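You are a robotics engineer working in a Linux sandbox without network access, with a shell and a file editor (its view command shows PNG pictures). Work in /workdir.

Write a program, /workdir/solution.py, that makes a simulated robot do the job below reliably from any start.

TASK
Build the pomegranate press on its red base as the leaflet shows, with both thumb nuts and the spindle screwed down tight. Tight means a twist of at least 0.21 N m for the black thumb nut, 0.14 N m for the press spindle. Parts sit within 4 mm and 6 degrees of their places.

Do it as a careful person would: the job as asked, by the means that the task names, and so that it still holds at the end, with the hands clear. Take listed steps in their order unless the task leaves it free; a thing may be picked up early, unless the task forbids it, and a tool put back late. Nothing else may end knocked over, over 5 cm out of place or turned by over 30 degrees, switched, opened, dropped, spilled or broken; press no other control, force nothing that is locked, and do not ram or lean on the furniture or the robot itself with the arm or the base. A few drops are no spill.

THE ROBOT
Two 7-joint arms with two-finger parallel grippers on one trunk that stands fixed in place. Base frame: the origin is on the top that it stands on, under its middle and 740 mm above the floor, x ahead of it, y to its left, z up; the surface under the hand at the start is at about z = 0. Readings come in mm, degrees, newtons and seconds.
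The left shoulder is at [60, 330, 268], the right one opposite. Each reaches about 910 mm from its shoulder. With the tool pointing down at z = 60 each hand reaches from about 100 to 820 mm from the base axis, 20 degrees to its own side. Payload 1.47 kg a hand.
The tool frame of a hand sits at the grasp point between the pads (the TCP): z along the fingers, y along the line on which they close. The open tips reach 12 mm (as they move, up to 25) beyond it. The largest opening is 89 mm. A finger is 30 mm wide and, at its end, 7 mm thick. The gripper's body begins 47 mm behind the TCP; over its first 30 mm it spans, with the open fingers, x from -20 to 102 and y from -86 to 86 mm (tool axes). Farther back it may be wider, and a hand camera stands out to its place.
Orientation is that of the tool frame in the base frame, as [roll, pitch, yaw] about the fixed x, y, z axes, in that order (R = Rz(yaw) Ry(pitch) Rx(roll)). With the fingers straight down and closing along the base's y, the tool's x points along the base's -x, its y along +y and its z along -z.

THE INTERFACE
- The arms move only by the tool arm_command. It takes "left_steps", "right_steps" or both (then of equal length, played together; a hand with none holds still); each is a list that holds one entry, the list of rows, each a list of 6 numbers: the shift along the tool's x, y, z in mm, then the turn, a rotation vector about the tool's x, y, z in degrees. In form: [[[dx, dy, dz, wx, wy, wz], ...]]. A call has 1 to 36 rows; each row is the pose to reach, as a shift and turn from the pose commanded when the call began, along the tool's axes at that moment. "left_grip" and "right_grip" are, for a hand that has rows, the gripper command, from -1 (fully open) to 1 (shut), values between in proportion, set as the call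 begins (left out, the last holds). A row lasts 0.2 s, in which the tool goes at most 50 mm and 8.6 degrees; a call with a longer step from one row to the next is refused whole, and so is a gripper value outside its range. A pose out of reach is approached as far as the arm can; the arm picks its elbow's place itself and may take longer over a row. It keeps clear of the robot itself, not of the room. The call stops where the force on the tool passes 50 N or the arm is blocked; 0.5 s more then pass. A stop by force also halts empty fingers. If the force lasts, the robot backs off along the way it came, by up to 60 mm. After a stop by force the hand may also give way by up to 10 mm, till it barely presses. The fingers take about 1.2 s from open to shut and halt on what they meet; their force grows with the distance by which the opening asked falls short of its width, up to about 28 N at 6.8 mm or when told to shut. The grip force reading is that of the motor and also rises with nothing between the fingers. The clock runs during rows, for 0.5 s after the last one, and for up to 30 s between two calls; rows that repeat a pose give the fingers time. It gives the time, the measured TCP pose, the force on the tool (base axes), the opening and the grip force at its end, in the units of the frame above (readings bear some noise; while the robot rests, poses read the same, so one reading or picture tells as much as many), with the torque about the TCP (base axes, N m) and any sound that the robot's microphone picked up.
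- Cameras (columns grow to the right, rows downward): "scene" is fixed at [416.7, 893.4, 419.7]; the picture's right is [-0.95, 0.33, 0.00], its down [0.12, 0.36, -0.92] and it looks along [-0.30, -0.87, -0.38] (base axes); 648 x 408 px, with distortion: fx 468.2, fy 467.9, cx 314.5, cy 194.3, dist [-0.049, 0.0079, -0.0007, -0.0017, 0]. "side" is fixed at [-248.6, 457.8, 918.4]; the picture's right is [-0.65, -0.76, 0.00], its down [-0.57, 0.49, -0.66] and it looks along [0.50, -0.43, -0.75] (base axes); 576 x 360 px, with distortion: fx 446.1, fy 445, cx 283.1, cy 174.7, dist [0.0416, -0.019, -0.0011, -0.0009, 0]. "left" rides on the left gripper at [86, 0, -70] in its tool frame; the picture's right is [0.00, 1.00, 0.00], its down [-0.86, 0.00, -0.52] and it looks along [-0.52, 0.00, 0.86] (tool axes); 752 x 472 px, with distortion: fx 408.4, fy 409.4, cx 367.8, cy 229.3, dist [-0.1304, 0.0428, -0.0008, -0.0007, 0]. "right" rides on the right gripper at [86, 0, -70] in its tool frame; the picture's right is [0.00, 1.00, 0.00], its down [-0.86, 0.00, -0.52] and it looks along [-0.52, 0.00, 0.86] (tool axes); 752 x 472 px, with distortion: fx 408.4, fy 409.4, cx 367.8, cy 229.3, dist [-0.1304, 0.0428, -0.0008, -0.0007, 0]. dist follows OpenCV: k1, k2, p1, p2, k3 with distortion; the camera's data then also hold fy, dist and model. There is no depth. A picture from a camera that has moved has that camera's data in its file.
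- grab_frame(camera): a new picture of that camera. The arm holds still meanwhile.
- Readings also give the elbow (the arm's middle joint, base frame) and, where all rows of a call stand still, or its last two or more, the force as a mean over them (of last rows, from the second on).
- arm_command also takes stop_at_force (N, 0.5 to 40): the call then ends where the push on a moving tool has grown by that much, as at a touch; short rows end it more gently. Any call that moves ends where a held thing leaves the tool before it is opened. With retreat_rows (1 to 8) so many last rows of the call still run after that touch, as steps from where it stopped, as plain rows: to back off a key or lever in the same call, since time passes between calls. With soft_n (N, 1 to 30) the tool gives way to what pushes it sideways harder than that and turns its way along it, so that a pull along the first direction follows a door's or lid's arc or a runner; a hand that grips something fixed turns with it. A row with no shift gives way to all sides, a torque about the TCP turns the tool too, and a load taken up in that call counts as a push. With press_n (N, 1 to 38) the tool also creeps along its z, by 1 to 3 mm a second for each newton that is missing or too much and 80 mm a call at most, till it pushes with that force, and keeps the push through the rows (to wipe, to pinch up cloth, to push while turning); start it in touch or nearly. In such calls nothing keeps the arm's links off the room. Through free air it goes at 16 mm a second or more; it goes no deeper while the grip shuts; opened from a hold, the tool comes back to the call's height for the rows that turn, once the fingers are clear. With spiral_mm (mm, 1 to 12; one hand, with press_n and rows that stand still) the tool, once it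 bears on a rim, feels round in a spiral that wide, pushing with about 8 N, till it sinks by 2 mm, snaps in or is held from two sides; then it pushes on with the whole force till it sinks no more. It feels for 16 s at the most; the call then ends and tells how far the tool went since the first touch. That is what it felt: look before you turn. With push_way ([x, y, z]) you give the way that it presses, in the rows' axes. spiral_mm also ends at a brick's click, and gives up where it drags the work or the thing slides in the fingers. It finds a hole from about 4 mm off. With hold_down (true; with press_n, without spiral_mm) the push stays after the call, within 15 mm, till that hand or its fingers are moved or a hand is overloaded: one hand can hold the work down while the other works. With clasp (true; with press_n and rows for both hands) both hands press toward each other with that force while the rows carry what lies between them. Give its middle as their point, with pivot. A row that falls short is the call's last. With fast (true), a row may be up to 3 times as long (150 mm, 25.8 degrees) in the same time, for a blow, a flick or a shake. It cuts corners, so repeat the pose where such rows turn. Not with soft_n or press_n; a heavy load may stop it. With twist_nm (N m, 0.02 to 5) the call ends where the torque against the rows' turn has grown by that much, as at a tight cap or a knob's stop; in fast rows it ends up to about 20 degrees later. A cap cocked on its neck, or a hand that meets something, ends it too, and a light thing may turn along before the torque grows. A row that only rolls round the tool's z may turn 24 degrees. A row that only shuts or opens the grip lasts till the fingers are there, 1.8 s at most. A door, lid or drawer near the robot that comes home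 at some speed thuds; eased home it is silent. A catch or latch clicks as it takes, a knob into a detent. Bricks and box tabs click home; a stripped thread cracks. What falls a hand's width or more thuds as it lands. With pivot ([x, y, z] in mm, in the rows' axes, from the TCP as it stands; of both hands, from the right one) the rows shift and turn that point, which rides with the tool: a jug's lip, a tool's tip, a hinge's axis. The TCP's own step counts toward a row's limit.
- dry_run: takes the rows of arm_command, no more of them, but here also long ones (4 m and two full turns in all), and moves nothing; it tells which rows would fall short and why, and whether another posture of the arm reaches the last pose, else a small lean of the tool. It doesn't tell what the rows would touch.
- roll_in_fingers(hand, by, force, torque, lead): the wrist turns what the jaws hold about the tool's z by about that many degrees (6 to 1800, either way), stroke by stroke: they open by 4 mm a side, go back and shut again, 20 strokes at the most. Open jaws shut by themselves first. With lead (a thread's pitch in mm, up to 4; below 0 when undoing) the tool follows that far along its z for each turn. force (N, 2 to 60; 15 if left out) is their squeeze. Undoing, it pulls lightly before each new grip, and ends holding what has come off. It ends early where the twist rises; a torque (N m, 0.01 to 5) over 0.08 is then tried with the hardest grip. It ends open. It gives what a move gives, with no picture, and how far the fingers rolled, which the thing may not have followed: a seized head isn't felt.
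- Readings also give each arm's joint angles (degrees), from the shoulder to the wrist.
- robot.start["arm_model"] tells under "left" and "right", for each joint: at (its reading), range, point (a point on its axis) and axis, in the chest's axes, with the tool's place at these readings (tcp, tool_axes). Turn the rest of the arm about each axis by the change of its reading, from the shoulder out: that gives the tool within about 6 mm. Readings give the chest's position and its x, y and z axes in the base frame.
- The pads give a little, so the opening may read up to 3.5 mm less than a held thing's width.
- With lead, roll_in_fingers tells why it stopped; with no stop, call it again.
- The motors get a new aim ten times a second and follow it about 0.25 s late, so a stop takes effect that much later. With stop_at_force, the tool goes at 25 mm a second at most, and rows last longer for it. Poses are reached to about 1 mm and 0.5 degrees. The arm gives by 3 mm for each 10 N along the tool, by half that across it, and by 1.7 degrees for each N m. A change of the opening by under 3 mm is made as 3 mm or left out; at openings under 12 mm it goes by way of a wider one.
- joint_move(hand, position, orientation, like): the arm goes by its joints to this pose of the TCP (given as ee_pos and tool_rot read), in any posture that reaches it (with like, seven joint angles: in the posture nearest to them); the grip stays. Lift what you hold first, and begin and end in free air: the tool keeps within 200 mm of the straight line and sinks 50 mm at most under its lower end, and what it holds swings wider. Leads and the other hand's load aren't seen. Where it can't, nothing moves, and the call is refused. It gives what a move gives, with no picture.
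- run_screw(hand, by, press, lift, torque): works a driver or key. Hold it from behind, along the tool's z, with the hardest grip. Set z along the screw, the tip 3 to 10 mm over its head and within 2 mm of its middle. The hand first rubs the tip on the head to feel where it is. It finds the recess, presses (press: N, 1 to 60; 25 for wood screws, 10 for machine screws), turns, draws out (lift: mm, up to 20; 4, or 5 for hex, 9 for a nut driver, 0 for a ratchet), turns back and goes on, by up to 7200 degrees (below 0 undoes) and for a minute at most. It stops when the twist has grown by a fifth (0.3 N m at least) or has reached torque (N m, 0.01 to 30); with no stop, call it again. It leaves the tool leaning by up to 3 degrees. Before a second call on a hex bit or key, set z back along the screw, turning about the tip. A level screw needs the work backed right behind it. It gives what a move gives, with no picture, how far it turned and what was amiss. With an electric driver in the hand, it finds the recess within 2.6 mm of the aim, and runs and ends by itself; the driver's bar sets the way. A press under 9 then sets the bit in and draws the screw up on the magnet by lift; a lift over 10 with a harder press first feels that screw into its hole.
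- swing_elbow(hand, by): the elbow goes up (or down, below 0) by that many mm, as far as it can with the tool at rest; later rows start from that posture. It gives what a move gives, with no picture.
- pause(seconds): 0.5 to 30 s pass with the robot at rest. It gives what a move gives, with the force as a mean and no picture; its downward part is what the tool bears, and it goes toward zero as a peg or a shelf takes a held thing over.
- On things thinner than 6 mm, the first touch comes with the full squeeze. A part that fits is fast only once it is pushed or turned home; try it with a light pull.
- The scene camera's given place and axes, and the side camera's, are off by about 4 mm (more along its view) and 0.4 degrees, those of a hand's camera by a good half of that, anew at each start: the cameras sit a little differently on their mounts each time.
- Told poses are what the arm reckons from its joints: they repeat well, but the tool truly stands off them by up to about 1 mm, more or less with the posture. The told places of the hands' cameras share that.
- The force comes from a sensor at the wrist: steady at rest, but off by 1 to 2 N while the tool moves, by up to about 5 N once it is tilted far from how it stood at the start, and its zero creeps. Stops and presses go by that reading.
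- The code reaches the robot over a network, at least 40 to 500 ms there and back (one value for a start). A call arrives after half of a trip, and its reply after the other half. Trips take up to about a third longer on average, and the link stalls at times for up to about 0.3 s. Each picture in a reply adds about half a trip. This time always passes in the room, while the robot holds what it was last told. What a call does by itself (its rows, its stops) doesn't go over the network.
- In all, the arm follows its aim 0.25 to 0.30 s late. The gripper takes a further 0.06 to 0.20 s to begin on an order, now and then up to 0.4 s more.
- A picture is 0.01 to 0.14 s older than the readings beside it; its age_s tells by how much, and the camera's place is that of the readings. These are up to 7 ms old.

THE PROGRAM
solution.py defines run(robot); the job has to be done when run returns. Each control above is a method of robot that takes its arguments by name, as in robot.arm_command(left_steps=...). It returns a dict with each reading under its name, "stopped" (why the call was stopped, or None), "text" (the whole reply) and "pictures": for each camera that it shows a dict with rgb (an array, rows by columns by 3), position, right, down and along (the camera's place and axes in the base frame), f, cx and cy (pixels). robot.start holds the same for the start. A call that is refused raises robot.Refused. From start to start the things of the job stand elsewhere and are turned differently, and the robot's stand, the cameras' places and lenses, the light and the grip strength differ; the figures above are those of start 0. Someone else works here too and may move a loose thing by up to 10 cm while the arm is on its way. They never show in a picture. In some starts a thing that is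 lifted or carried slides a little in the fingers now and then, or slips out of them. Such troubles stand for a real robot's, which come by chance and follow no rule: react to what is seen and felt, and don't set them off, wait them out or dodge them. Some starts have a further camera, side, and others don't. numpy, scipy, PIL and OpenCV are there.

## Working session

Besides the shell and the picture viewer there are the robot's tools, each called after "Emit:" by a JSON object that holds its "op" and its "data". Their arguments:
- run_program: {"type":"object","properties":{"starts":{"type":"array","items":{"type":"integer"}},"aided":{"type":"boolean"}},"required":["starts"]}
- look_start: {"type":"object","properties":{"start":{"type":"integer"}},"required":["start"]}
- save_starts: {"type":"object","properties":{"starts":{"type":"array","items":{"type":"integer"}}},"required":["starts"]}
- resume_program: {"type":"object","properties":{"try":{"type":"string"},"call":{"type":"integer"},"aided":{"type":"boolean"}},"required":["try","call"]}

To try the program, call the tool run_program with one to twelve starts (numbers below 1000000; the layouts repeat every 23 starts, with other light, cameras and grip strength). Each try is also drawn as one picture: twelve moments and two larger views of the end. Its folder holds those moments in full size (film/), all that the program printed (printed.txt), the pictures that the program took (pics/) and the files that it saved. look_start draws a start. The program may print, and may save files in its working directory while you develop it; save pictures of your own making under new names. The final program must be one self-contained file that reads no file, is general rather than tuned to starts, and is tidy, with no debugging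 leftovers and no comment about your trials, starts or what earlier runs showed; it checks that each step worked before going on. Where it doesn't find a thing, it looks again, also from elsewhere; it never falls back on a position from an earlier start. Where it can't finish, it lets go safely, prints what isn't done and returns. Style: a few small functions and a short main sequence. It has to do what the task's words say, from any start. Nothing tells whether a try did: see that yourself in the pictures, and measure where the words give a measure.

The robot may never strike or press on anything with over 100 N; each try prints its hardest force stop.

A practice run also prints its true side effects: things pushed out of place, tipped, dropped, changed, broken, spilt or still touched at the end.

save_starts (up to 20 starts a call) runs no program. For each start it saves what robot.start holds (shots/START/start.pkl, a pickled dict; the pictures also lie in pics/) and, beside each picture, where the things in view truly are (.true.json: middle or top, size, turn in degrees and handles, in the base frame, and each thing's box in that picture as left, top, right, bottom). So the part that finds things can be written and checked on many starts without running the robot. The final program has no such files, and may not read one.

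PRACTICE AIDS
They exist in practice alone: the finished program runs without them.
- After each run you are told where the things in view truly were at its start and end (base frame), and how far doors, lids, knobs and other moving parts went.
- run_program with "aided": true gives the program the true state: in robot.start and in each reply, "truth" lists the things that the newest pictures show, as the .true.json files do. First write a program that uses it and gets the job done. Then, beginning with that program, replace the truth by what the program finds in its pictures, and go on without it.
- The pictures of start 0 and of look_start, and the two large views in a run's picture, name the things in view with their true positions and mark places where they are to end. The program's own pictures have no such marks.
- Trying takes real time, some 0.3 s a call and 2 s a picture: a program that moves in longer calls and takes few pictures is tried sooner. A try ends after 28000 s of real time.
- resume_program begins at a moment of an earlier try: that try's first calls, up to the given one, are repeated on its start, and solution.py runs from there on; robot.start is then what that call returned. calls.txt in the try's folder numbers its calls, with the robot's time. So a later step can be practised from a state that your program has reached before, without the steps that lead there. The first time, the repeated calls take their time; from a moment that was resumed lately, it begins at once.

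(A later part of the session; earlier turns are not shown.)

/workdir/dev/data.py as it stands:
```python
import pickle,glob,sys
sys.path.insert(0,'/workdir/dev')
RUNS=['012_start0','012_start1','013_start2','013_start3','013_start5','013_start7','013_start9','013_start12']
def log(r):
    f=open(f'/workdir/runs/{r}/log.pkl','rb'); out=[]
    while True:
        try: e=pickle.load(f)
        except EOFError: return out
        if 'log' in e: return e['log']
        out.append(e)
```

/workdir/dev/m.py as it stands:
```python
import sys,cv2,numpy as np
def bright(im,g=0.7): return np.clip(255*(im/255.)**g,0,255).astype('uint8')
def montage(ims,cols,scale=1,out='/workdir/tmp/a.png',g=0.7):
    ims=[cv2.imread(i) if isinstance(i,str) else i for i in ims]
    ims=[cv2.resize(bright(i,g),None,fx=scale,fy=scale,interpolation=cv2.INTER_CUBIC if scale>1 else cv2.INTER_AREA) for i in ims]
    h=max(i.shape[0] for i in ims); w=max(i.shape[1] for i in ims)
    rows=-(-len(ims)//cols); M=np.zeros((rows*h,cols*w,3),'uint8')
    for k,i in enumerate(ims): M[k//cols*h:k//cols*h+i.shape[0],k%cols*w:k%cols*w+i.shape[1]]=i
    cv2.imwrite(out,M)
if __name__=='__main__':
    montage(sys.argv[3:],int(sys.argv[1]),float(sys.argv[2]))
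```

```bash
cd /workdir; cat src/g_job.py; cat dev/build.sh; cat dev/hooks.py
```

```text
# ---------------------------------------------------------------- planning a grasp

def carry_height(grasp):
    return max(230 + grasp[2, 3], 255)


@dataclass
class Plan:
    score: float
    arm: Arm
    step: Step
    grasp: np.ndarray               # the hand's pose in the part's frame
    site: np.ndarray                # the pose that the part is to have, in the frame of the press's base


def is_handy(T, boxes):
    """Whether a hand pose points well down, closes about level and keeps the hand off the table."""
    lowest = T[2, 3] + (boxes.reshape(-1, 3, 2) * T[2, :3, None]).min(2).sum(1).min()
    return T[2, 2] < -.4 and abs(T[2, 1]) < .45 and lowest > 1


def roomiest(arm, poses, width, play, obstacles, top, wrist=None):
    """The score and index of the hand pose with most room that the arm can reach, also from the height top."""
    shut, opened, best = hand_boxes(width), hand_boxes(width + play), (-np.inf, None)
    rooms = [(clearance(T, opened, obstacles), k) for k, T in enumerate(poses) if is_handy(T, shut)]
    for room, k in sorted(rooms, reverse=True):
        if room <= max(best[0], -8):
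            break
        slack = min(arm.slack(poses[k]), arm.slack(at_height(poses[k], top)))
        if slack > 0:
            off = 0 if wrist is None else abs(arm.sense * arm.angles_for(poses[k])[6] - wrist)
            best = max(best, (room + .4 * min(0, slack - 15) - .2 * off - 6 * arm.mishaps_near(poses[k]), k))
    return best


def fitting_plans(bench, step, part, arm):
    """Ways for this arm to take the part straight to its seat."""
    obstacles = bench.obstacles(arm)
    sites = [pose(step.along, 0, step.seat, yaw=yaw) for yaw in range(0, 360, 180 if step.shape in BARS else 10)]
    for lean, shift, up in product(step.leans, step.shifts, (0, 4.5, 7) if part.stray and step.shape in BARS else (0,)):
        grasps = [pointing_down(shift, 0, step.grip_height + up, yaw, lean) @ inv(pads(step.width))
                  for yaw in step.yaws or range(0, 360, 10)]
        top = carry_height(grasps[0])
        for group in [[grasp] for grasp in grasps] if step.yaws else [grasps]:
            taking, k = roomiest(arm, [part.pose @ grasp for grasp in group], step.width, step.play, obstacles, top)
            if k is None:
                continue
            poses = [bench.base.pose @ site @ group[k] for site in sites]
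            placing, i = roomiest(arm, poses, step.width, 10, obstacles, top, -130 if step.pitch else None)
            if step.pitch:
                placing = min(placing, *(clearance(T, hand_boxes(step.width), obstacles) for T in poses[::2]))
            if i is not None:
                awkward = .1 * abs(lean) + .15 * abs(shift) + .6 * up - (arm is bench.inspector)
                yield Plan(min(taking, placing + 8) - awkward, arm, step, group[k], sites[i])


def any_grasps(step):
    """Grasps with any lean, also beside the part's axis or past its end, each with a score for its hold."""
    shape, boxes = step.shape, hand_boxes(step.width + 3)
    low, high = next(solid[2:4] for solid in shape.cylinders + shape.slabs if solid[2] < step.grip_height < solid[3])
    axis = np.outer(np.arange(low + 2, high - 1), (0, 0, 1))
    corners = apply(pose(yaw=-step.yaws[0] if step.yaws else 0), shape.corners)
    for lean, off, z in product(range(-170, 181, 10), (-4, 0, 4, 8, 12), np.linspace(low - 3, high + 3, 8)):
        pad = pointing_down(off * np.sign(lean), 0, z, 0, lean)
        aside, _, depth = apply(inv(pad), axis).T
        hold, grasp = sum((abs(aside) < 14) & (depth > -20) & (depth < 9)), pad @ inv(pads(step.width))
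        if hold >= 5 and clearance(grasp, boxes, corners) > 1:
            yield grasp, min(hold, 14) / 2 - abs(z - (low + high) / 2) / 10 - abs(off) / 20 - 7


def righting_sites(bench, step, arm):
    """Where a part may be stood up, or else laid down, each as a score and the poses to choose from.

    The spindle cannot stand on the table, so it goes loosely into its hole.
    """
    turns = [pose(yaw=yaw) for yaw in range(0, 360, 20)]
    if step.shape is SPINDLE:
        return [(0, [at_height(bench.seat(step), step.rest) @ turn for turn in turns])]
    places = [raised(place, 5) for place in bench.bare_places(arm)]
    ways = (0, pose()), (-20, step.shape.lying(pose(pitch=90))), (-20, step.shape.lying(pose(pitch=-90)))
    return [(score, [place @ turn @ T for place in places for turn in turns]) for score, T in ways]


def righting_plans(bench, step, part, arm):
    """Ways for this arm to set a fallen part down, upright if one turn of the hand can do that."""
    obstacles, best, options = np.vstack([bench.obstacles(arm), bench.holders()]), -np.inf, []
    ends = (pose(), step.shape.flip) if step.shape in REVERSIBLE else (pose(),)
    spins = np.array([end @ pose(yaw=yaw) for end in ends for yaw in step.yaws or range(0, 360, 15)])
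    for (grasp, hold), (score, sites) in product(any_grasps(step), righting_sites(bench, step, arm)):
        slant = 1 + max((part.pose @ spins @ grasp)[:, 2, 2].min(), (sites[0] @ grasp)[2, 2])
        if slant < .6:
            options.append((score + hold - 10 * slant, grasp, sites))
    for merit, grasp, sites in sorted(options, key=lambda option: -option[0]):
        if merit + 6 <= best:
            break
        taking, k = roomiest(arm, part.pose @ spins @ grasp, step.width, step.play, obstacles, CLEAR_HEIGHT)
        if merit + taking > best:
            placing, i = roomiest(arm, sites @ grasp, step.width, 10, obstacles, CLEAR_HEIGHT)
            if i is not None:
                best, site = max(best, merit + min(taking, placing, 6)), sites[i] @ inv(spins[k])
                interim = replace(step, pitch=0, seat=site[2, 3])
                if step.shape is not SPINDLE:
                    interim.entry, interim.onto = interim.seat, None
                yield Plan(merit + min(taking, placing, 6), arm, interim, spins[k] @ grasp, inv(bench.base.pose) @ site)


def best_plan(bench, step, part):
    arms = [arm for arm in bench.arms if bench.other(arm).polar(part.pose)[0] > 270]
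    plans = [plan for arm in arms for plan in fitting_plans(bench, step, part, arm)]
    if part.stray and step.shape not in BARS and all(plan.score < 1 and tilt(part.pose) > 10 for plan in plans):
        plans += [plan for arm in arms for plan in righting_plans(bench, step, part, arm)]
    if not plans:
        raise Trouble('there is no room for the hand')
    return max(plans, key=lambda plan: plan.score)


# ---------------------------------------------------------------- handling one part

class Job:
    """One go at fitting a part to the press, or at righting one that has fallen."""

    def __init__(self, bench, step):
        if not bench.parts(step.shape):
            raise Trouble('it is not in sight')
        self.part = min(bench.parts(step.shape), key=lambda part: (not part.stray, apart(part.pose, bench.seat(step))))
        bench.loose.remove(self.part)
        plan = best_plan(bench, step, self.part)
        self.bench, self.arm, self.step, self.grasp, self.site = bench, plan.arm, plan.step, plan.grasp, plan.site
        self.righting = plan.step is not step
        self.top = CLEAR_HEIGHT if self.righting else carry_height(self.grasp)
        self.held = None            # the part's pose in the tool frame while it is gripped
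        self.place = None           # the pose that it is to have, as seen from above
        self.idle = None            # the force reading while the part hangs free
        self.landed = False         # whether it may be sitting in its place

    @property
    def level(self):
        """The height of the held part's underside."""
        return (self.arm.pose @ self.held)[2, 3]

    @property
    def slant(self):
        return tilt(self.arm.pose @ self.held)

    @property
    def swivel(self):
        """How far the part has tipped in the fingers."""
        return tilt(self.grasp @ self.held)

    def goal(self, z):
        """The hand pose that has the part straight over its place, with its underside at height z."""
        return at_height(self.place, z) @ inv(self.held)

    def gripping(self):
        return abs(self.arm.read('grip_width') - self.step.width) < 4.5

    def measure(self):
        """Looks how the part lies in the fingers now, and returns the view."""
        view = self.arm.look()
        if not self.gripping():
            raise Trouble('it is not in the fingers')
        T, quality = fit_held(view, self.step.shape, view.hand @ self.held, view.hand @ pads(self.step.width))
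        if quality < SEEN:
            raise Trouble('it has shifted in the fingers')
        self.held = inv(view.hand) @ T
        return view

    def take(self):
        """Comes down over the part, looking again at each stage, and grips it."""
        arm, part, step = self.arm, self.part, self.step
        arm.jump(at_height(part.pose @ self.grasp, self.top))
        arm.grip(step.width + step.play)
        for above in (step.shape.height - step.grip_height + 55, 28, 0):
            if not arm.move(raised(part.pose @ self.grasp, above), stop_at_force=7):
                short = (arm.pose - part.pose @ self.grasp)[2, 3]
                if short > 4:
                    raise Trouble('something is in the way of the hand')
                self.grasp = inv(part.pose) @ raised(part.pose, short + 2.5) @ self.grasp
            T, quality = fit_resting([arm.look()], step.shape, part.pose, self.bench.things())
            if quality < SEEN - .1 * (tilt(T) > 10):
                raise Trouble('it is not where it was')
            part.pose = T
        arm.move(part.pose @ self.grasp)
        arm.grip(0)
        if not self.gripping():
            raise Trouble('the fingers missed it')
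        self.held = inv(self.grasp)

    def sidestep(self):
        """The shift that lets hand and part rise with most room, for they may be under the arm's own shoulder."""
        arm, obstacles = self.arm, self.bench.obstacles(self.arm)
        corners = surface(Thing(self.step.shape, np.eye(4)))
        box = np.column_stack([corners.min(0).clip(None, 0), corners.max(0)]).reshape(1, 6)
        shoulder, boxes = np.vstack([obstacles, post(*arm.shoulder, 90, 50, 350)]), hand_boxes(self.step.width)

        def room(shift):
            way = [at_height(shift @ arm.aim, z) for z in np.linspace(arm.aim[2, 3] + 30, self.top, 6)]
            return min(min(clearance(T @ self.held, box, shoulder), clearance(T, boxes, obstacles), arm.slack(T), 10)
                       for T in way) - norm(shift[:3, 3]) / 20

        return max([pose()] + [pose(*direction(a) * d) for a in range(0, 360, 45) for d in (25, 50)], key=room)

    def lift(self):
        arm = self.arm
        if not (arm.move(raised(arm.aim, 6 if self.step.shape in BARS else 35), step=10)
                and arm.move(raised(self.sidestep() @ arm.aim, 30)) and arm.move(at_height(arm.aim, self.top))):
            raise Trouble('lifting it was stopped')
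        self.measure()
        if self.swivel > 10 or inv(self.held)[2, 3] > self.grasp[2, 3] + 4.5 and not self.righting:
            raise Trouble('it has slid in the fingers')

    def carry(self):
        """Takes the part over its seat and measures, in one picture, both it and what it goes onto."""
        arm, bench, onto = self.arm, self.bench, self.step.onto
        self.place = at_height(bench.base.pose @ self.site, 0)
        if not arm.swing(at_height(self.place @ self.grasp, self.top), bench.obstacles(arm)):
            raise Trouble('carrying it was stopped')
        view = self.measure()
        if self.swivel > 10:
            raise Trouble('it has tipped in the fingers')
        if onto:
            guess = next((thing.pose for thing in bench.things() if thing.shape is onto), self.place)
            others = [thing for thing in bench.built if thing.shape is not onto]
            T, quality = fit_placed([view], onto, guess, [Thing(self.step.shape, view.hand @ self.held), *others])
            if quality > SEEN:
                self.place = pose(*T[:2, 3], yaw=heading(self.place) + heading(T) - heading(guess))
            elif not self.righting:
                raise Trouble('the press is not where it was')

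    def align(self):
        """Brings the part upright and centred just above its entry."""
        for _ in range(3):
            if not self.arm.move(self.goal(self.step.entry + 10), stop_at_force=7):
                raise Trouble('something is in the way over the press')
            self.measure()
            off = to_row(inv(at_height(self.place, self.level)) @ self.arm.pose @ self.held)
            if norm(off[:2]) < 1 and norm(off[3:]) < .8:
                break
        self.idle = self.arm.force
        self.arm.move(self.goal(self.step.entry + 4), stop_at_force=7)

    def upright(self, z):
        """Like goal, but over the spot where the part is now."""
        return pose(*(self.arm.aim @ self.held - self.place)[:2, 3]) @ self.goal(z)

    def give_way(self):
        """Tells whether a rod or wall pushes the part sideways, and if so moves it off that and toward the middle."""
        push = (self.arm.force - self.idle)[:2]
        if norm(push) > 1.5:
            self.arm.move(pose(*(.45 * push).clip(-2, 2)) @ self.arm.aim)
        return norm(push) > 1.5

    def feel_round(self):
        """Slides the part in a small spiral, pressing it lightly on the edge that it has met."""
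        self.arm.move(self.upright(self.level + 1))
        middle = raised(self.arm.aim, -1.7)
        self.arm.follow([pose(*direction(45 * k) * (.8 + .065 * k), -.025 * k) @ middle for k in range(36)],
                        stop_at_force=7)
        if not self.give_way():
            self.arm.move(middle)
            self.give_way()

    def swing_in(self, z, side):
        """Levels a bar that is on one rod only at height z, swinging its high end across the other rod meanwhile."""
        T = self.arm.aim @ self.held
        end = pose(x=-ROD * np.sign(T[2, 0]))
        pivot = (T @ end)[:3, 3]
        tipped = pose(*pivot, yaw=heading(self.place) - heading(T)) @ pose(*-pivot) @ T @ end
        level = pose(*pivot[:2], z, yaw=heading(self.place))
        path = [between(tipped, level, share) @ pose(yaw=side * (1.6 * share - .8)) for share in np.linspace(0, 1, 12)]
        self.arm.follow([P @ inv(self.held @ end) for P in path[:1] + path], stop_at_force=5)
        self.arm.move(level @ inv(self.held @ end), stop_at_force=5)
        self.give_way()

    def enter(self, z):
        """Lowers the part past an edge to height z. A bar that catches at one end tips rather than pushes back."""
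        bar = self.step.shape in BARS
        for attempt in range(7):
            if not self.arm.move(self.upright(z), stop_at_force=5) or bar:
                self.give_way()
                self.measure()
            if bar and self.slant > 1.3:
                self.swing_in(z, (-1) ** attempt)
            elif self.level > z + 2:
                self.feel_round()
            else:
                return True
        return False

    def set_down(self):
        """Lowers the part the rest of the way, yielding if it binds, and tells whether it rests at its height."""
        arm, rest = self.arm, self.step.rest
        for _ in range(4):
            if self.level > rest + 20:
                arm.move(raised(arm.aim, rest + 5 - self.level), stop_at_force=10)
            if arm.move(raised(arm.aim, rest - 7 - self.level), stop_at_force=5):
                return False
            if abs(self.level - rest) < 2.2:
                return True
            arm.move(raised(arm.aim, 1.5))
            self.give_way()
            self.measure()
        return False

    def insert(self):
        """Puts the part onto its rods or into its hole. The rods have further edges a little below their tips."""
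        step = self.step
        stages = sorted({max(step.entry - depth, step.rest + 3) for depth in (6, 13)}, reverse=True)
        for _ in range(4):
            self.align()
            if all(map(self.enter, stages)) and self.set_down() and (not step.pitch or self.start_thread()):
                return
            if not self.arm.move(raised(self.arm.aim, step.entry + 10 - self.level), stop_at_force=20):
                raise Trouble('it is stuck part way')
        raise Trouble('it does not go into its place')

    def turn_about_part(self, angle, **options):
        centre = pose(*(self.arm.aim @ self.held)[:2, 3])
        turns = np.linspace(0, angle, int(abs(angle) / 8) + 2)[1:]
        return self.arm.follow([centre @ pose(yaw=-a) @ inv(centre) @ self.arm.aim for a in turns], **options)

    def start_thread(self):
        """Gives the first turn under a light push, and tells whether the thread then holds against a pull."""
        arm, start = self.arm, self.arm.wrist
        downward = arm.pose[:3, :3].T @ (0, 0, -1)
        self.turn_about_part(100 - start, press_n=4, push_way=downward.tolist(), twist_nm=.2)
        arm.aim = at_height(arm.aim, arm.pose[2, 3] - 2.5)
        pressed = arm.pose[2, 3]
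        arm.move(raised(arm.aim, 6), step=2)
        if arm.pose[2, 3] - pressed < 1.5:
            return arm.move(raised(arm.aim, -3.5))
        arm.move(raised(arm.aim, 5))
        self.turn_about_part(start - arm.wrist)
        return False

    def regrip(self, z):
        """Takes a new, upright grip half a turn back, and returns the torque sensor's zero."""
        arm = self.arm
        arm.grip(self.step.width + 14)
        arm.roll(-180, 22.5)
        arm.settle()
        self.held = inv(self.grasp)
        arm.move(pointing_down(*self.place[:2, 3], z + self.grasp[2, 3], heading(arm.aim)))
        zero = arm.read('ft_torque')[2]
        arm.grip(0)
        if not self.gripping():
            raise Trouble('the fingers lost it on its thread')
        return zero

    def wrench(self, zero):
        """Turns on in small steps while the twist lasts, and tells whether it has reached the step's torque."""
        arm, twists = self.arm, [0]
        while arm.wrist < 155 and (len(twists) < 5 or max(twists[-3:]) > .08):
            arm.roll(3 if twists[-1] < .17 else 1.5, 3)
            twists.append(arm.read('ft_torque')[2] - zero)
            if twists[-1] > self.step.torque:
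                return True
        return False

    def screw_down(self):
        arm, step = self.arm, self.step
        turned, zero, tight = 220, 0, False
        while not tight:
            if turned > 2 * THREAD_TURN:
                raise Trouble('it does not come tight')
            if arm.wrist > 20:
                zero = self.regrip(max(step.seat, step.rest - step.pitch * turned / 360))
            start, far = arm.wrist, turned < THREAD_TURN - 500
            if not arm.roll(max(90 - start, 30), 22.5 if far else 5, twist_nm=.2 if far else .1):
                if not arm.reading['stopped']:
                    raise Trouble('the hand cannot turn it there')
                tight = self.wrench(zero)
            turned += max(arm.wrist - start, 30)
        if turned < THREAD_TURN - 700:
            raise Trouble('it binds before it is down')

    def release(self):
        """Lets go and takes the hand straight up."""
        arm = self.arm
        if self.held is not None:
            self.part.pose, self.held = arm.pose @ self.held, None
            arm.grip(self.step.width + (6 if self.step.shape is PLUNGER else 10))
        if arm.aim[2, 3] < CLEAR_HEIGHT - 3:
            arm.move(raised(arm.aim, 30), step=15)
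            arm.move(at_height(arm.aim, max(arm.aim[2, 3], CLEAR_HEIGHT)))
        arm.grip(89)

    def put_back(self):
        """After trouble, returns the part, if it is still held and comes free, to where it was taken from."""
        arm, origin = self.arm, self.part.pose
        arm.mishaps.append(arm.pose)
        if self.held is not None and self.gripping():
            back = origin @ (inv(self.held) if self.swivel < 15 else self.grasp)
            arm.move(at_height(arm.aim, self.top), stop_at_force=20)
            if not arm.reading['stopped']:
                arm.swing(at_height(origin @ self.grasp, self.top), self.bench.obstacles(arm))
                for above in 50, -3:
                    if self.gripping():
                        arm.move(raised(back, above), stop_at_force=7)
        self.release()

    def run(self):
        self.bench.inspect(self.arm)
        self.take()
        self.lift()
        self.carry()
        self.landed = not (self.righting or self.step.pitch)
        if self.step.entry > self.step.seat:
            self.insert()
        else:
            self.align()
            self.arm.move(self.goal(self.step.seat - 12), stop_at_force=4)
        if self.step.pitch:
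            self.screw_down()
            self.landed = True
        self.release()

    def check(self):
        """Looks whether the part has stayed in its place, and then counts it as part of the press."""
        bench, step = self.bench, self.step
        guess = pose(*bench.seat(step)[:3, 3], yaw=heading(self.part.pose))
        for yaws in ACROSS, ASLANT:
            view = bench.look_at_press(self.arm, yaws)
            self.part.pose, quality = fit_placed([view], step.shape, guess, bench.things())
            if quality > SEEN and apart(self.part.pose, guess) < 3.5:
                bench.built.append(self.part)
                bench.inspector = self.arm if yaws is ACROSS and bench.check_press([view]) else None
                return True
        return False


# ---------------------------------------------------------------- the main sequence

def fit_part(bench, step):
    """Fits one part, looking over the whole table again whenever something goes wrong."""
    job, troubles, in_doubt = None, 0, False
    for _ in range(16):
        try:
            if in_doubt or not bench.parts(step.shape):
                views = bench.survey(max(0, troubles - 1))
                if job and job.landed and len(bench.parts(step.shape)) < bench.needed(step.shape) and job.check():
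                    return True
                bench.seek(step.shape, views)
            job, in_doubt = Job(bench, step), False
            job.run()
            if job.landed and job.check():
                return True
            if job.landed or not bench.examine(step.shape, [job.part.pose]):
                raise Trouble('it is not where it was set down')
        except Trouble as trouble:
            print(f'{step.shape.name}: {trouble}')
            troubles, in_doubt = troubles + 1, True
            if job:
                with suppress(Trouble):
                    job.put_back()
    return False


def run(robot):
    bench = Bench(robot)
    while bench.todo and fit_part(bench, bench.todo[0]):
        print(f'{bench.todo.pop(0).shape.name}: in place')
    for arm in bench.arms:
        with suppress(Trouble):
            arm.jump(PARKED[arm.side])
    print('Not done: ' + ', '.join(step.shape.name for step in bench.todo) if bench.todo else 'The press is built.')
#!/bin/bash
cd /workdir; cat src/*.py > solution.py; [ "$1" = final ] || cat dev/hooks.py >> solution.py; python3 -m py_compile solution.py; wc -l solution.py


# ======== dev hooks
import pickle, sys, time, traceback
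np.set_printoptions(precision=1, suppress=True, linewidth=250)
LOG = []; _out = open('trace.txt', 'w'); _print = print
def tr(*a): _print(*a, file=_out, flush=True)
def print(*a): tr('#####', *a, round(time.time() - _W0)); _print(*a)
def _who(n=2):
    f = sys._getframe(n); o = []
    while f and len(o) < 2:
        if f.f_code.co_name not in ('move', 'follow', 'roll', 'g', 'look', '<lambda>', 'fit_resting', 'fit_shape', 'fit_placed'): o.append(f.f_code.co_name)
        f = f.f_back
    return '<'.join(o)
_W0 = time.time()
def _show(s, tag):
    r = s.reading
    if r['t'] > 3800: raise SystemError('too long')
    if 'out of reach' in r['text']: tr([l for l in r['text'].split('\n') if 'out of reach' in l])
    r = s.reading; ex = r['stopped'] or ('OUT OF REACH' if 'out of reach' in r['text'] else '')
    snd = [l for l in r['text'].split('\n') if 'sound' in l.lower() or 'heard' in l.lower()]
    tr(f"  {tag} t={r['t']} {s.side[0]}", s.pose[:3, 3], round(heading(s.pose), 1), 'w', s.read('grip_width'), 'F', s.read('contact_force'), 'M', s.read('ft_torque'), np.round(s.read('joint angles')).astype(int).tolist(), str(ex)[:150], *snd)
def _wrap(cls, name, after):
    f = getattr(cls, name) if cls else globals()[name]
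    def g(*a, **k):
        w = _who(); r = f(*a, **k); after(w, r, *a, **k); return r
    setattr(cls, name, g) if cls else globals().__setitem__(name, g)
_wrap(Arm, 'follow', lambda w, r, s, *a, **k: _show(s, w))
_wrap(Arm, 'move_joints', lambda w, r, s, *a, **k: _show(s, 'joints ' + w))
_lf = open('log.pkl', 'wb')
def _flush():
    if LOG and LOG[-1]: pickle.dump(LOG[-1], _lf); LOG[-1] = None
def _look(w, v, s):
    _flush()
    LOG.append(dict(tag=w, hand=s.side, pic=v.lens, pos=s.read('ee_pos'), rpy=s.read('tool_rot'), w=s.read('grip_width'), truth=s.reading.get('truth'), fits=[]))
    tr(f'  look {len(LOG) - 1}', w, s.pose[:3, 3])
_wrap(Arm, 'look', _look)
def _truth(shape, T):
    key = {'base': 'press base', 'juice beaker': 'beaker'}.get(shape.name, shape.name)
    ts = [t for t in LOG[-1]['truth'] or [] if key in t['name']]
    if not ts: return ''
    c = apply(T, np.array([0, 0, shape.height / 2])); t = min(ts, key=lambda t: norm(c - t['centre']))
    return f"true-> {np.array(t['centre']) - c} tilt {t['tilt']} yaw {t['yaw']}"
def _fit(w, r, views, shape, guess, *a):
    if 'fit_dropped' in w: return
    T, q = r; LOG[-1]['fits'].append((shape.name, T, guess, q))
    tr(f'    fit {w} {shape.name} q={q:.2f}', T[:3, 3], f'yaw {heading(T):.1f} tilt {tilt(T):.1f} moved', T[:3, 3] - guess[:3, 3], to_row(inv(guess) @ T)[3:], _truth(shape, T))
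_wrap(None, 'fit_dropped', _fit); _wrap(None, 'fit_shape', _fit); _wrap(None, 'fit_held', _fit)
_wrap(Job, '__init__', lambda w, r, s, *a: tr('== ', s.step.shape.name, s.arm.side, 'grasp yaw', round(heading(s.grasp)), 'lean', round(tilt(s.grasp @ pose(pitch=180))), 'goal yaw', round(heading(s.site)), *(['RIGHTING' if s.righting else 'STRAY', 'from', s.part.middle[:3, 3], 'tilt', round(tilt(s.part.pose)), 'hand', round(180 - tilt(s.part.pose @ s.grasp)), '->', (s.bench.base.pose @ s.site)[:3, 3], 'tilt', round(tilt(s.site)), 'hand', round(180 - tilt(s.site @ s.grasp)), 'pad', (s.grasp @ pads(s.step.width))[:3, 3]] if s.part.stray else [])))
_wrap(Job, 'enter', lambda w, r, s, z: tr('    ENTER to', round(z, 1), 'level', round(s.level, 1), r))
_wrap(Job, 'feel_round', lambda w, r, s: tr('    FEEL level', round(s.level, 1), 'slant', round(s.slant, 1)))
_wrap(Job, 'swing_in', lambda w, r, s, *a: tr('    SWING level', round(s.level, 1), 'slant', round(s.slant, 1)))
_wrap(Job, 'set_down', lambda w, r, s: tr('    DOWN rest', round(s.step.rest, 1), 'level', round(s.level, 1), r))
_wrap(Job, 'start_thread', lambda w, r, s: tr('    THREAD', r))
_wrap(Job, 'wrench', lambda w, r, s, z: tr('    WRENCH', r, 'twist', round(s.arm.read('ft_torque')[2] - z, 3), 'turned', round(sys._getframe(2).f_locals.get('turned', 0))))
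_run = run
def run(robot):
    t0 = time.process_time()
    try: _run(robot)
    except Exception: tr(traceback.format_exc()); raise
    finally:
        _flush(); _lf.close(); tr('cpu', time.process_time() - t0)
```

```bash
cd /workdir; ls runs | tail -30; ls dev; cat dev/t_any4.py; cat dev/t_fit.py; cat dev/lib.py
```

```text
023_start1
024_start0
025_start0
025_start10
025_start11
025_start13
025_start15
025_start17
025_start2
025_start20
025_start22
025_start4
025_start6
025_start8
026_start0
026_start2
026_start5
026_start9
027_start1
027_start10
027_start11
027_start12
027_start13
027_start18
027_start20
027_start3
027_start4
027_start6
027_start7
027_start8
aided1.py
aided2.py
aided3.py
ba.py
build.sh
cam.py
cams.py
collect.py
data.py
e1.py
e2.py
e3.py
e4.py
fing.py
fing2.py
hooks.py
kin.py
lib.py
m.py
meas.py
p_any.py
p_any2.py
p_dims.py
plan_off.py
seg.sh
sheet.py
sub.py
summ.py
t_any.py
t_any3.py
t_any4.py
t_base.py
t_bias.py
t_crop.py
t_cross.py
t_dims.py
t_drop.py
t_ends.py
t_find.py
t_fit.py
t_grip.py
t_held.py
t_leaf.py
t_ov.py
t_pic.py
t_plan.py
t_plan2.py
t_rods.py
t_slip.py
t_slip2.py
t_slip3.py
t_sp.py
t_sp2.py
t_sp3.py
t_sp4.py
t_x.py
tr.sh
x_drop.py
x_full.py
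x_grip.py
x_inject.py
x_ins.py
x_probe.py
x_smoke.py
from lib import *
import time
# refit dropped parts from logged look_round views: RUN:first_look:shape
for a in sys.argv[1:]:
    r,k,n=a.split(':'); k=int(k); L=log(r); M=mounts(L); sh=globals()[n]
    e0=next(e for e in L if e['hand']==L[k]['hand']); wood=view(e0,M).table_colour()
    V=[view(e,M) for e in L[k:k+3]]
    for v in V: v.wood=wood
    _,T,g,q=L[k+2]['fits'][-1]; t0=time.time()
    P,q2=fit_dropped(V,sh,g,[]); c=apply(P,np.array([0,0,sh.height/2]))
    t=min((t for t in L[k+2]['truth'] if NAMES.get(t['name']) is sh),key=lambda t:norm(c-t['centre']))
    print(a,'q %.2f -> %.2f'%(q,q2),np.array(t['centre'])-c,'tilt %.0f'%tilt(P),t['tilt'],'%.0fs'%(time.time()-t0),flush=True)
from lib import *
# crops of logged fits: t_fit.py CROP SCALE RUN:i,j
ims=[]; crop,scale=int(sys.argv[1]),int(sys.argv[2]); S={s.name:s for s in NAMES.values()}
for a in sys.argv[3:]:
    r,ks=a.split(':'); L=log(r); M=mounts(L)
    for k in map(int,ks.split(',')):
        e=L[k]; v=view(e,M); n,T,g,q=next(f for x in L[k:] for f in x['fits'])
        E=carried(T,seen_edges(v,S[n],T)); im=draw(v,[E],crop,scale); raw=draw(v,[E[[0,0]]*0+np.r_[E[:,:3].mean(0),1,0,0]],crop,scale)
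        cv2.putText(im,f'{k} q={q:.2f}',(5,20),0,.6,(255,255,0),2); ims+= [raw,im]
montage(ims,4,1)
import sys,glob,pickle,os; sys.path.insert(0,'/workdir/dev')
for f in sorted(glob.glob('/workdir/src/*.py')): exec(compile(open(f).read(),f,'exec'))
from data import *
from m import montage
np.set_printoptions(precision=2,suppress=True,linewidth=200)
NAMES={'red press base':BASE,'steel juice beaker':BEAKER,'black spacer':BLACK,'brass spacer':BRASS,'funnel bridge':BRIDGE,'white drip spout':SPOUT,'seed basket':BASKET,'wooden plunger':PLUNGER,'red crossbar':CROSSBAR,'black thumb nut':NUT,'press spindle':SPINDLE,'steel mill crown':CROWN}
def tpose(t): return pose(*t['centre'][:2],t['foot_top_z'][0],yaw=t['yaw'])
def mounts(L):
    return {h:[camera_mount(e['pic'],e['w']) for e in L if e['hand']==h and e['w']>85][0] if 0 else camera_mount(*[(e['pic'],e['w']) for e in L if e['hand']==h][0]) for h in('left','right')}
def view(e,M): return View(e['pic'],pose(*e['pos'],*e['rpy']),M[e['hand']],e['w'])
def draw(v,items,crop=150,scale=2):
    im=cv2.resize(np.ascontiguousarray(v.lens['rgb'][...,::-1]),None,fx=scale,fy=scale,interpolation=cv2.INTER_CUBIC); U=[]
    for E in items:
        if not len(E): continue
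        u=(v.pixels(E[:,:3])+.5)*scale-.5; U.append(u)
        for a in u: cv2.circle(im,(int(round(a[0])),int(round(a[1]))),1,(0,255,0),-1)
    if crop and U:
        u=np.vstack(U); c=((u.min(0)+u.max(0))/2).astype(int); k=crop*scale; im=np.pad(im,((k,k),(k,k),(0,0)))[c[1]:c[1]+2*k,c[0]:c[0]+2*k]
    return im
_log=log
def log(r):
    L=_log(r)
    if r[:3] not in('012','013'): return L
    for h in('left','right'):
        E=[e for e in L if e['hand']==h]; C=[pose(*e['pos'],*e['rpy'])@CAMERA for e in E]
        R=[np.array([e['pic'][k] for k in('right','down','along')]).T for e in E]
        d=np.median([e['pic']['position']-c[:3,3] for e,c in zip(E,C)],0)
        w=Rotation.from_rotvec(np.median([Rotation.from_matrix(r_@c[:3,:3].T).as_rotvec() for r_,c in zip(R,C)],0))
        for e,r_ in zip(E,R):
            T=np.eye(4); T[:3,:3]=(w.inv()*Rotation.from_matrix(r_)).as_matrix(); T[:3,3]=e['pic']['position']-d; T=T@inv(CAMERA)
            e['pos']=T[:3,3]; e['rpy']=Rotation.from_matrix(T[:3,:3]).as_euler('xyz',degrees=True)
    return L
```

```bash
cd /workdir; d=$(ls -d runs/027*10* | head -1); echo $d; ls $d; head -c 1500 $d/calls.txt; echo; grep -n -E '#####|^==|fit_dropped|fit examine' $d/trace.txt | head -50 | cut -c1-230
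```

```text
runs/027_start10
calls.txt
film
film.png
log.pkl
pics
printed.txt
solution.py
trace.txt
1 0.9 s arm_command
2 6.2 s joint_move
3 11.2 s joint_move
4 12.3 s pause
5 12.3 s grab_frame
6 14.0 s joint_move
7 15.1 s pause
8 15.2 s grab_frame
9 17.1 s joint_move
10 18.2 s pause
11 18.2 s grab_frame
12 20.7 s joint_move
13 23.6 s joint_move
14 24.7 s pause
15 24.7 s grab_frame
16 26.9 s joint_move
17 28.5 s arm_command
18 29.6 s pause
19 29.6 s grab_frame
20 30.5 s arm_command
21 32.5 s joint_move
22 33.6 s pause
23 33.6 s grab_frame
24 35.3 s joint_move
25 36.4 s pause
26 36.5 s grab_frame
27 72.0 s joint_move
28 73.4 s arm_command
29 74.5 s pause
30 74.5 s grab_frame
31 76.0 s arm_command
32 78.9 s joint_move
33 79.8 s arm_command
34 81.2 s arm_command
35 88.2 s arm_command
36 89.2 s pause
37 89.3 s grab_frame
38 91.8 s arm_command
39 92.9 s pause
40 92.9 s grab_frame
41 94.9 s arm_command
42 96.0 s pause
43 96.1 s grab_frame
44 97.1 s arm_command
45 99.0 s arm_command
46 100.5 s arm_command
47 102.0 s arm_command
48 103.7 s arm_command
49 105.5 s arm_command
50 106.5 s arm_command
51 107.3 s arm_command
52 108.6 s arm_command
53 111.5 s joint_move
54 115.5 s joint_move
55 116.6 s pause
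56 116.7 s grab_frame
57 118.3 s joint_move
58 119.3 s pause
59 119.4 s grab_frame
60 121.3 s joint_move
61 122.4 s pause
62 122.4 s grab_frame
63 125.0 s joint_move
64 128.0 s joint_move
65 129.0 s pause
66 129.1 s grab_frame
67 130.4 s joint_move
68 131.2 s arm_command
69 132.3 s pause
70 132.3 s grab_frame
71 133.2 s arm_command
72 135.2 s joint_move
73 136.3 s pause
74 136.3 s gra
36:==  juice beaker right grasp yaw 90 lean 0 goal yaw -60
59:##### juice beaker: lifting it was stopped 379
103:    fit examine<seek juice beaker q=0.50 [ 24.2 -79.6  50.4] yaw -0.0 tilt 177.7 moved [-5.8  5.4 50.4] [   0.  -177.9   -1.4] true-> [-0.2  0.2  1.6] tilt 180 yaw -37.0
111:    fit examine<seek juice beaker q=0.32 [ 12.4 447.3  34.5] yaw -1.6 tilt 94.5 moved [-17.6  17.3  34.5] [ 1.3 94.5 -1.3] true-> [ -15.3 -525.5   -6.5] tilt 180 yaw -37.0
112:==  juice beaker right grasp yaw 45 lean 140 goal yaw -50 RIGHTING from [ 23.2 -79.2  24.4] tilt 178 hand 42 -> [ 179.9 -103.3   32.9] tilt 90 hand 50 pad [-8.5 -8.5 30.8]
122:##### juice beaker: something is in the way of the hand 738
170:    fit examine<seek juice beaker q=0.32 [477.7 595.1  70.4] yaw 0.0 tilt 180.0 moved [  9.5 -25.2  70.6] [180.   0.  -0.] true-> [-454.7 -674.1  -18.4] tilt 180 yaw -37.0
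178:    fit examine<seek juice beaker q=0.44 [368.3 501.   55.4] yaw 156.8 tilt 160.7 moved [ -1.7 -34.   55.4] [-172.4   36.1   29.9] true-> [-337.  -582.3   -4.9] tilt 180 yaw -37.0
186:    fit examine<seek juice beaker q=0.45 [ 23.8 -79.2  50.5] yaw 0.0 tilt 180.0 moved [-6.2 -9.2 50.5] [   0. -180.   -0.] true-> [-0.8  0.2  1.5] tilt 180 yaw -37.0
197:    fit examine<seek juice beaker q=0.36 [466.7 586.4  68.4] yaw -0.1 tilt 169.3 moved [ 6.7 31.4 68.4] [   0.1 -177.7  -16.6] true-> [-443.  -670.2  -16.8] tilt 180 yaw -37.0
198:##### juice beaker: it is not in sight 1629
237:    fit examine<seek juice beaker q=0.45 [ 23.7 -79.3  50.4] yaw 0.0 tilt 180.0 moved [ 0.1  0.3 51. ] [180.   0.   0.] true-> [-0.7  0.3  1.6] tilt 180 yaw -37.0
245:    fit examine<seek juice beaker q=0.32 [ 12.3 445.6  34.6] yaw -0.3 tilt 94.0 moved [-17.7  25.6  34.6] [ 0.2 94.  -0.2] true-> [ -15.3 -524.5   -6.8] tilt 180 yaw -37.0
253:    fit examine<seek juice beaker q=0.47 [ 22.9 -79.7  52.8] yaw 0.0 tilt 180.0 moved [-7.1 -4.7 52.8] [   0. -180.   -0.] true-> [ 0.1  0.7 -0.8] tilt 180 yaw -37.0
261:    fit examine<seek juice beaker q=0.33 [ 13.  452.7  41. ] yaw -3.1 tilt 95.6 moved [-17.  -12.3  41. ] [ 2.4 95.5 -2.5] true-> [ -15.9 -530.3  -12.5] tilt 180 yaw -37.0
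262:##### juice beaker: it is not in sight 2674
302:    fit examine<seek juice beaker q=0.48 [ 23.7 -79.3  50.8] yaw 0.0 tilt 180.0 moved [-6.3  5.7 50.8] [   0. -180.   -0.] true-> [-0.7  0.3  1.2] tilt 180 yaw -37.0
303:##### juice beaker: it is not in sight 2970
349:    fit examine<seek juice beaker q=0.31 [478.1 592.8  68.8] yaw 0.0 tilt 180.0 moved [  9.7 -27.5  68.9] [180.   0.   0.] true-> [-455.1 -671.8  -16.8] tilt 180 yaw -37.0
357:    fit examine<seek juice beaker q=0.45 [368.4 500.6  55.1] yaw 145.7 tilt 161.1 moved [ -1.6 -34.4  55.1] [168.5 -53.6 -29.3] true-> [-337.3 -581.8   -4.5] tilt 180 yaw -37.0
365:    fit examine<seek juice beaker q=0.49 [ 23.1 -79.1  -1.2] yaw 0.0 tilt 0.0 moved [-6.9 -9.1 -1.2] [-0. -0.  0.] true-> [-0.1  0.1  1.2] tilt 180 yaw -37.0
376:    fit examine<seek juice beaker q=0.34 [467.1 587.   68.3] yaw -0.2 tilt 170.1 moved [ 7.1 32.  68.3] [  -0.  -177.3  -15. ] true-> [-443.2 -670.3  -16.7] tilt 180 yaw -37.0
377:==  juice beaker right grasp yaw 130 lean 0 goal yaw -100 STRAY from [ 23.1 -79.1  24.8] tilt 0 hand 0 -> [374.8 129.7  20. ] tilt 0 hand 0 pad [ 0.  0. 36.]
432:##### juice beaker: in place 4199
433:==  black spacer right grasp yaw 110 lean 38 goal yaw 100
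482:##### black spacer: in place 4318
483:==  black spacer right grasp yaw 110 lean 38 goal yaw 140
501:##### DROP black spacer -0.14 [ 480. -273.  160.]
503:##### black spacer: carrying it was stopped 4354
547:    fit examine<seek black spacer q=0.91 [ 480.6 -274.3   22.6] yaw -159.0 tilt 34.0 moved [20.6 -4.3 22.6] [  47.2    2.  -151.4] true-> [ 0.3 -0.4  0.1] tilt 34 yaw -166.0
548:==  black spacer right grasp yaw -60 lean 38 goal yaw -50 STRAY from [ 462.7 -278.6   49.9] tilt 34 hand 30 -> [375.2  51.5  19.9] tilt 0 hand 38 pad [ 0.  0. 54.]
569:##### black spacer: lifting it was stopped 4815
612:    fit examine<seek black spacer q=0.89 [ 457.6 -269.7    9.1] yaw -180.0 tilt 0.0 moved [ 0.2 -0.2  0.3] [0. 0. 0.] true-> [ 0.4 -0.3  0. ] tilt 0 yaw -135.0
613:==  black spacer right grasp yaw 70 lean 38 goal yaw 180 STRAY from [ 457.6 -269.7   42. ] tilt 0 hand 38 -> [374.9  51.8  19.9] tilt 0 hand 38 pad [ 0.  0. 54.]
664:##### black spacer: in place 5355
665:==  funnel bridge left grasp yaw -35 lean 6 goal yaw 180
718:##### funnel bridge: in place 5545
719:==  drip spout left grasp yaw -10 lean 0 goal yaw -130
854:##### drip spout: it does not go into its place 5958
894:==  drip spout right grasp yaw -10 lean 0 goal yaw -130
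1028:##### drip spout: it does not go into its place 6389
1068:==  drip spout right grasp yaw -10 lean 0 goal yaw 50
1202:##### drip spout: it does not go into its place 6850
1252:    fit examine<seek drip spout q=0.73 [ 395.5 -204.5   14.6] yaw 94.5 tilt 61.3 moved [  0.5 -34.5  14.6] [-49.6  46.9  84.9] true-> [-0.2  0.2 -0.2] tilt 62 yaw -176.0
1253:==  drip spout right grasp yaw 20 lean 30 goal yaw -110 STRAY from [ 394.2 -185.2   25.2] tilt 61 hand 34 -> [374.8 129.4  68.9] tilt 0 hand 30 pad [ 0.  0. 40.]
1388:##### drip spout: it does not go into its place 7392
1436:    fit examine<seek drip spout q=0.29 [350.8 602.    7.1] yaw 0.0 tilt 0.0 moved [-16.4 -15.4  -4.9] [  -0.    0. -180.] true-> [  43.2 -787.    -4.1] tilt 62 yaw -176.0
1444:    fit examine<seek drip spout q=0.72 [ 395.1 -204.1   14.2] yaw 91.6 tilt 61.4 moved [  0.1 -34.1  14.2] [-51.2  43.8  79.7] true-> [ 0.2 -0.2  0.3] tilt 62 yaw -176.0
1445:==  drip spout left grasp yaw 30 lean 30 goal yaw -120 STRAY from [ 393.8 -184.8   24.7] tilt 61 hand 36 -> [375.  129.5  68.9] tilt 0 hand 30 pad [ 0.  0. 40.]
1582:##### drip spout: it does not go into its place 8099
```

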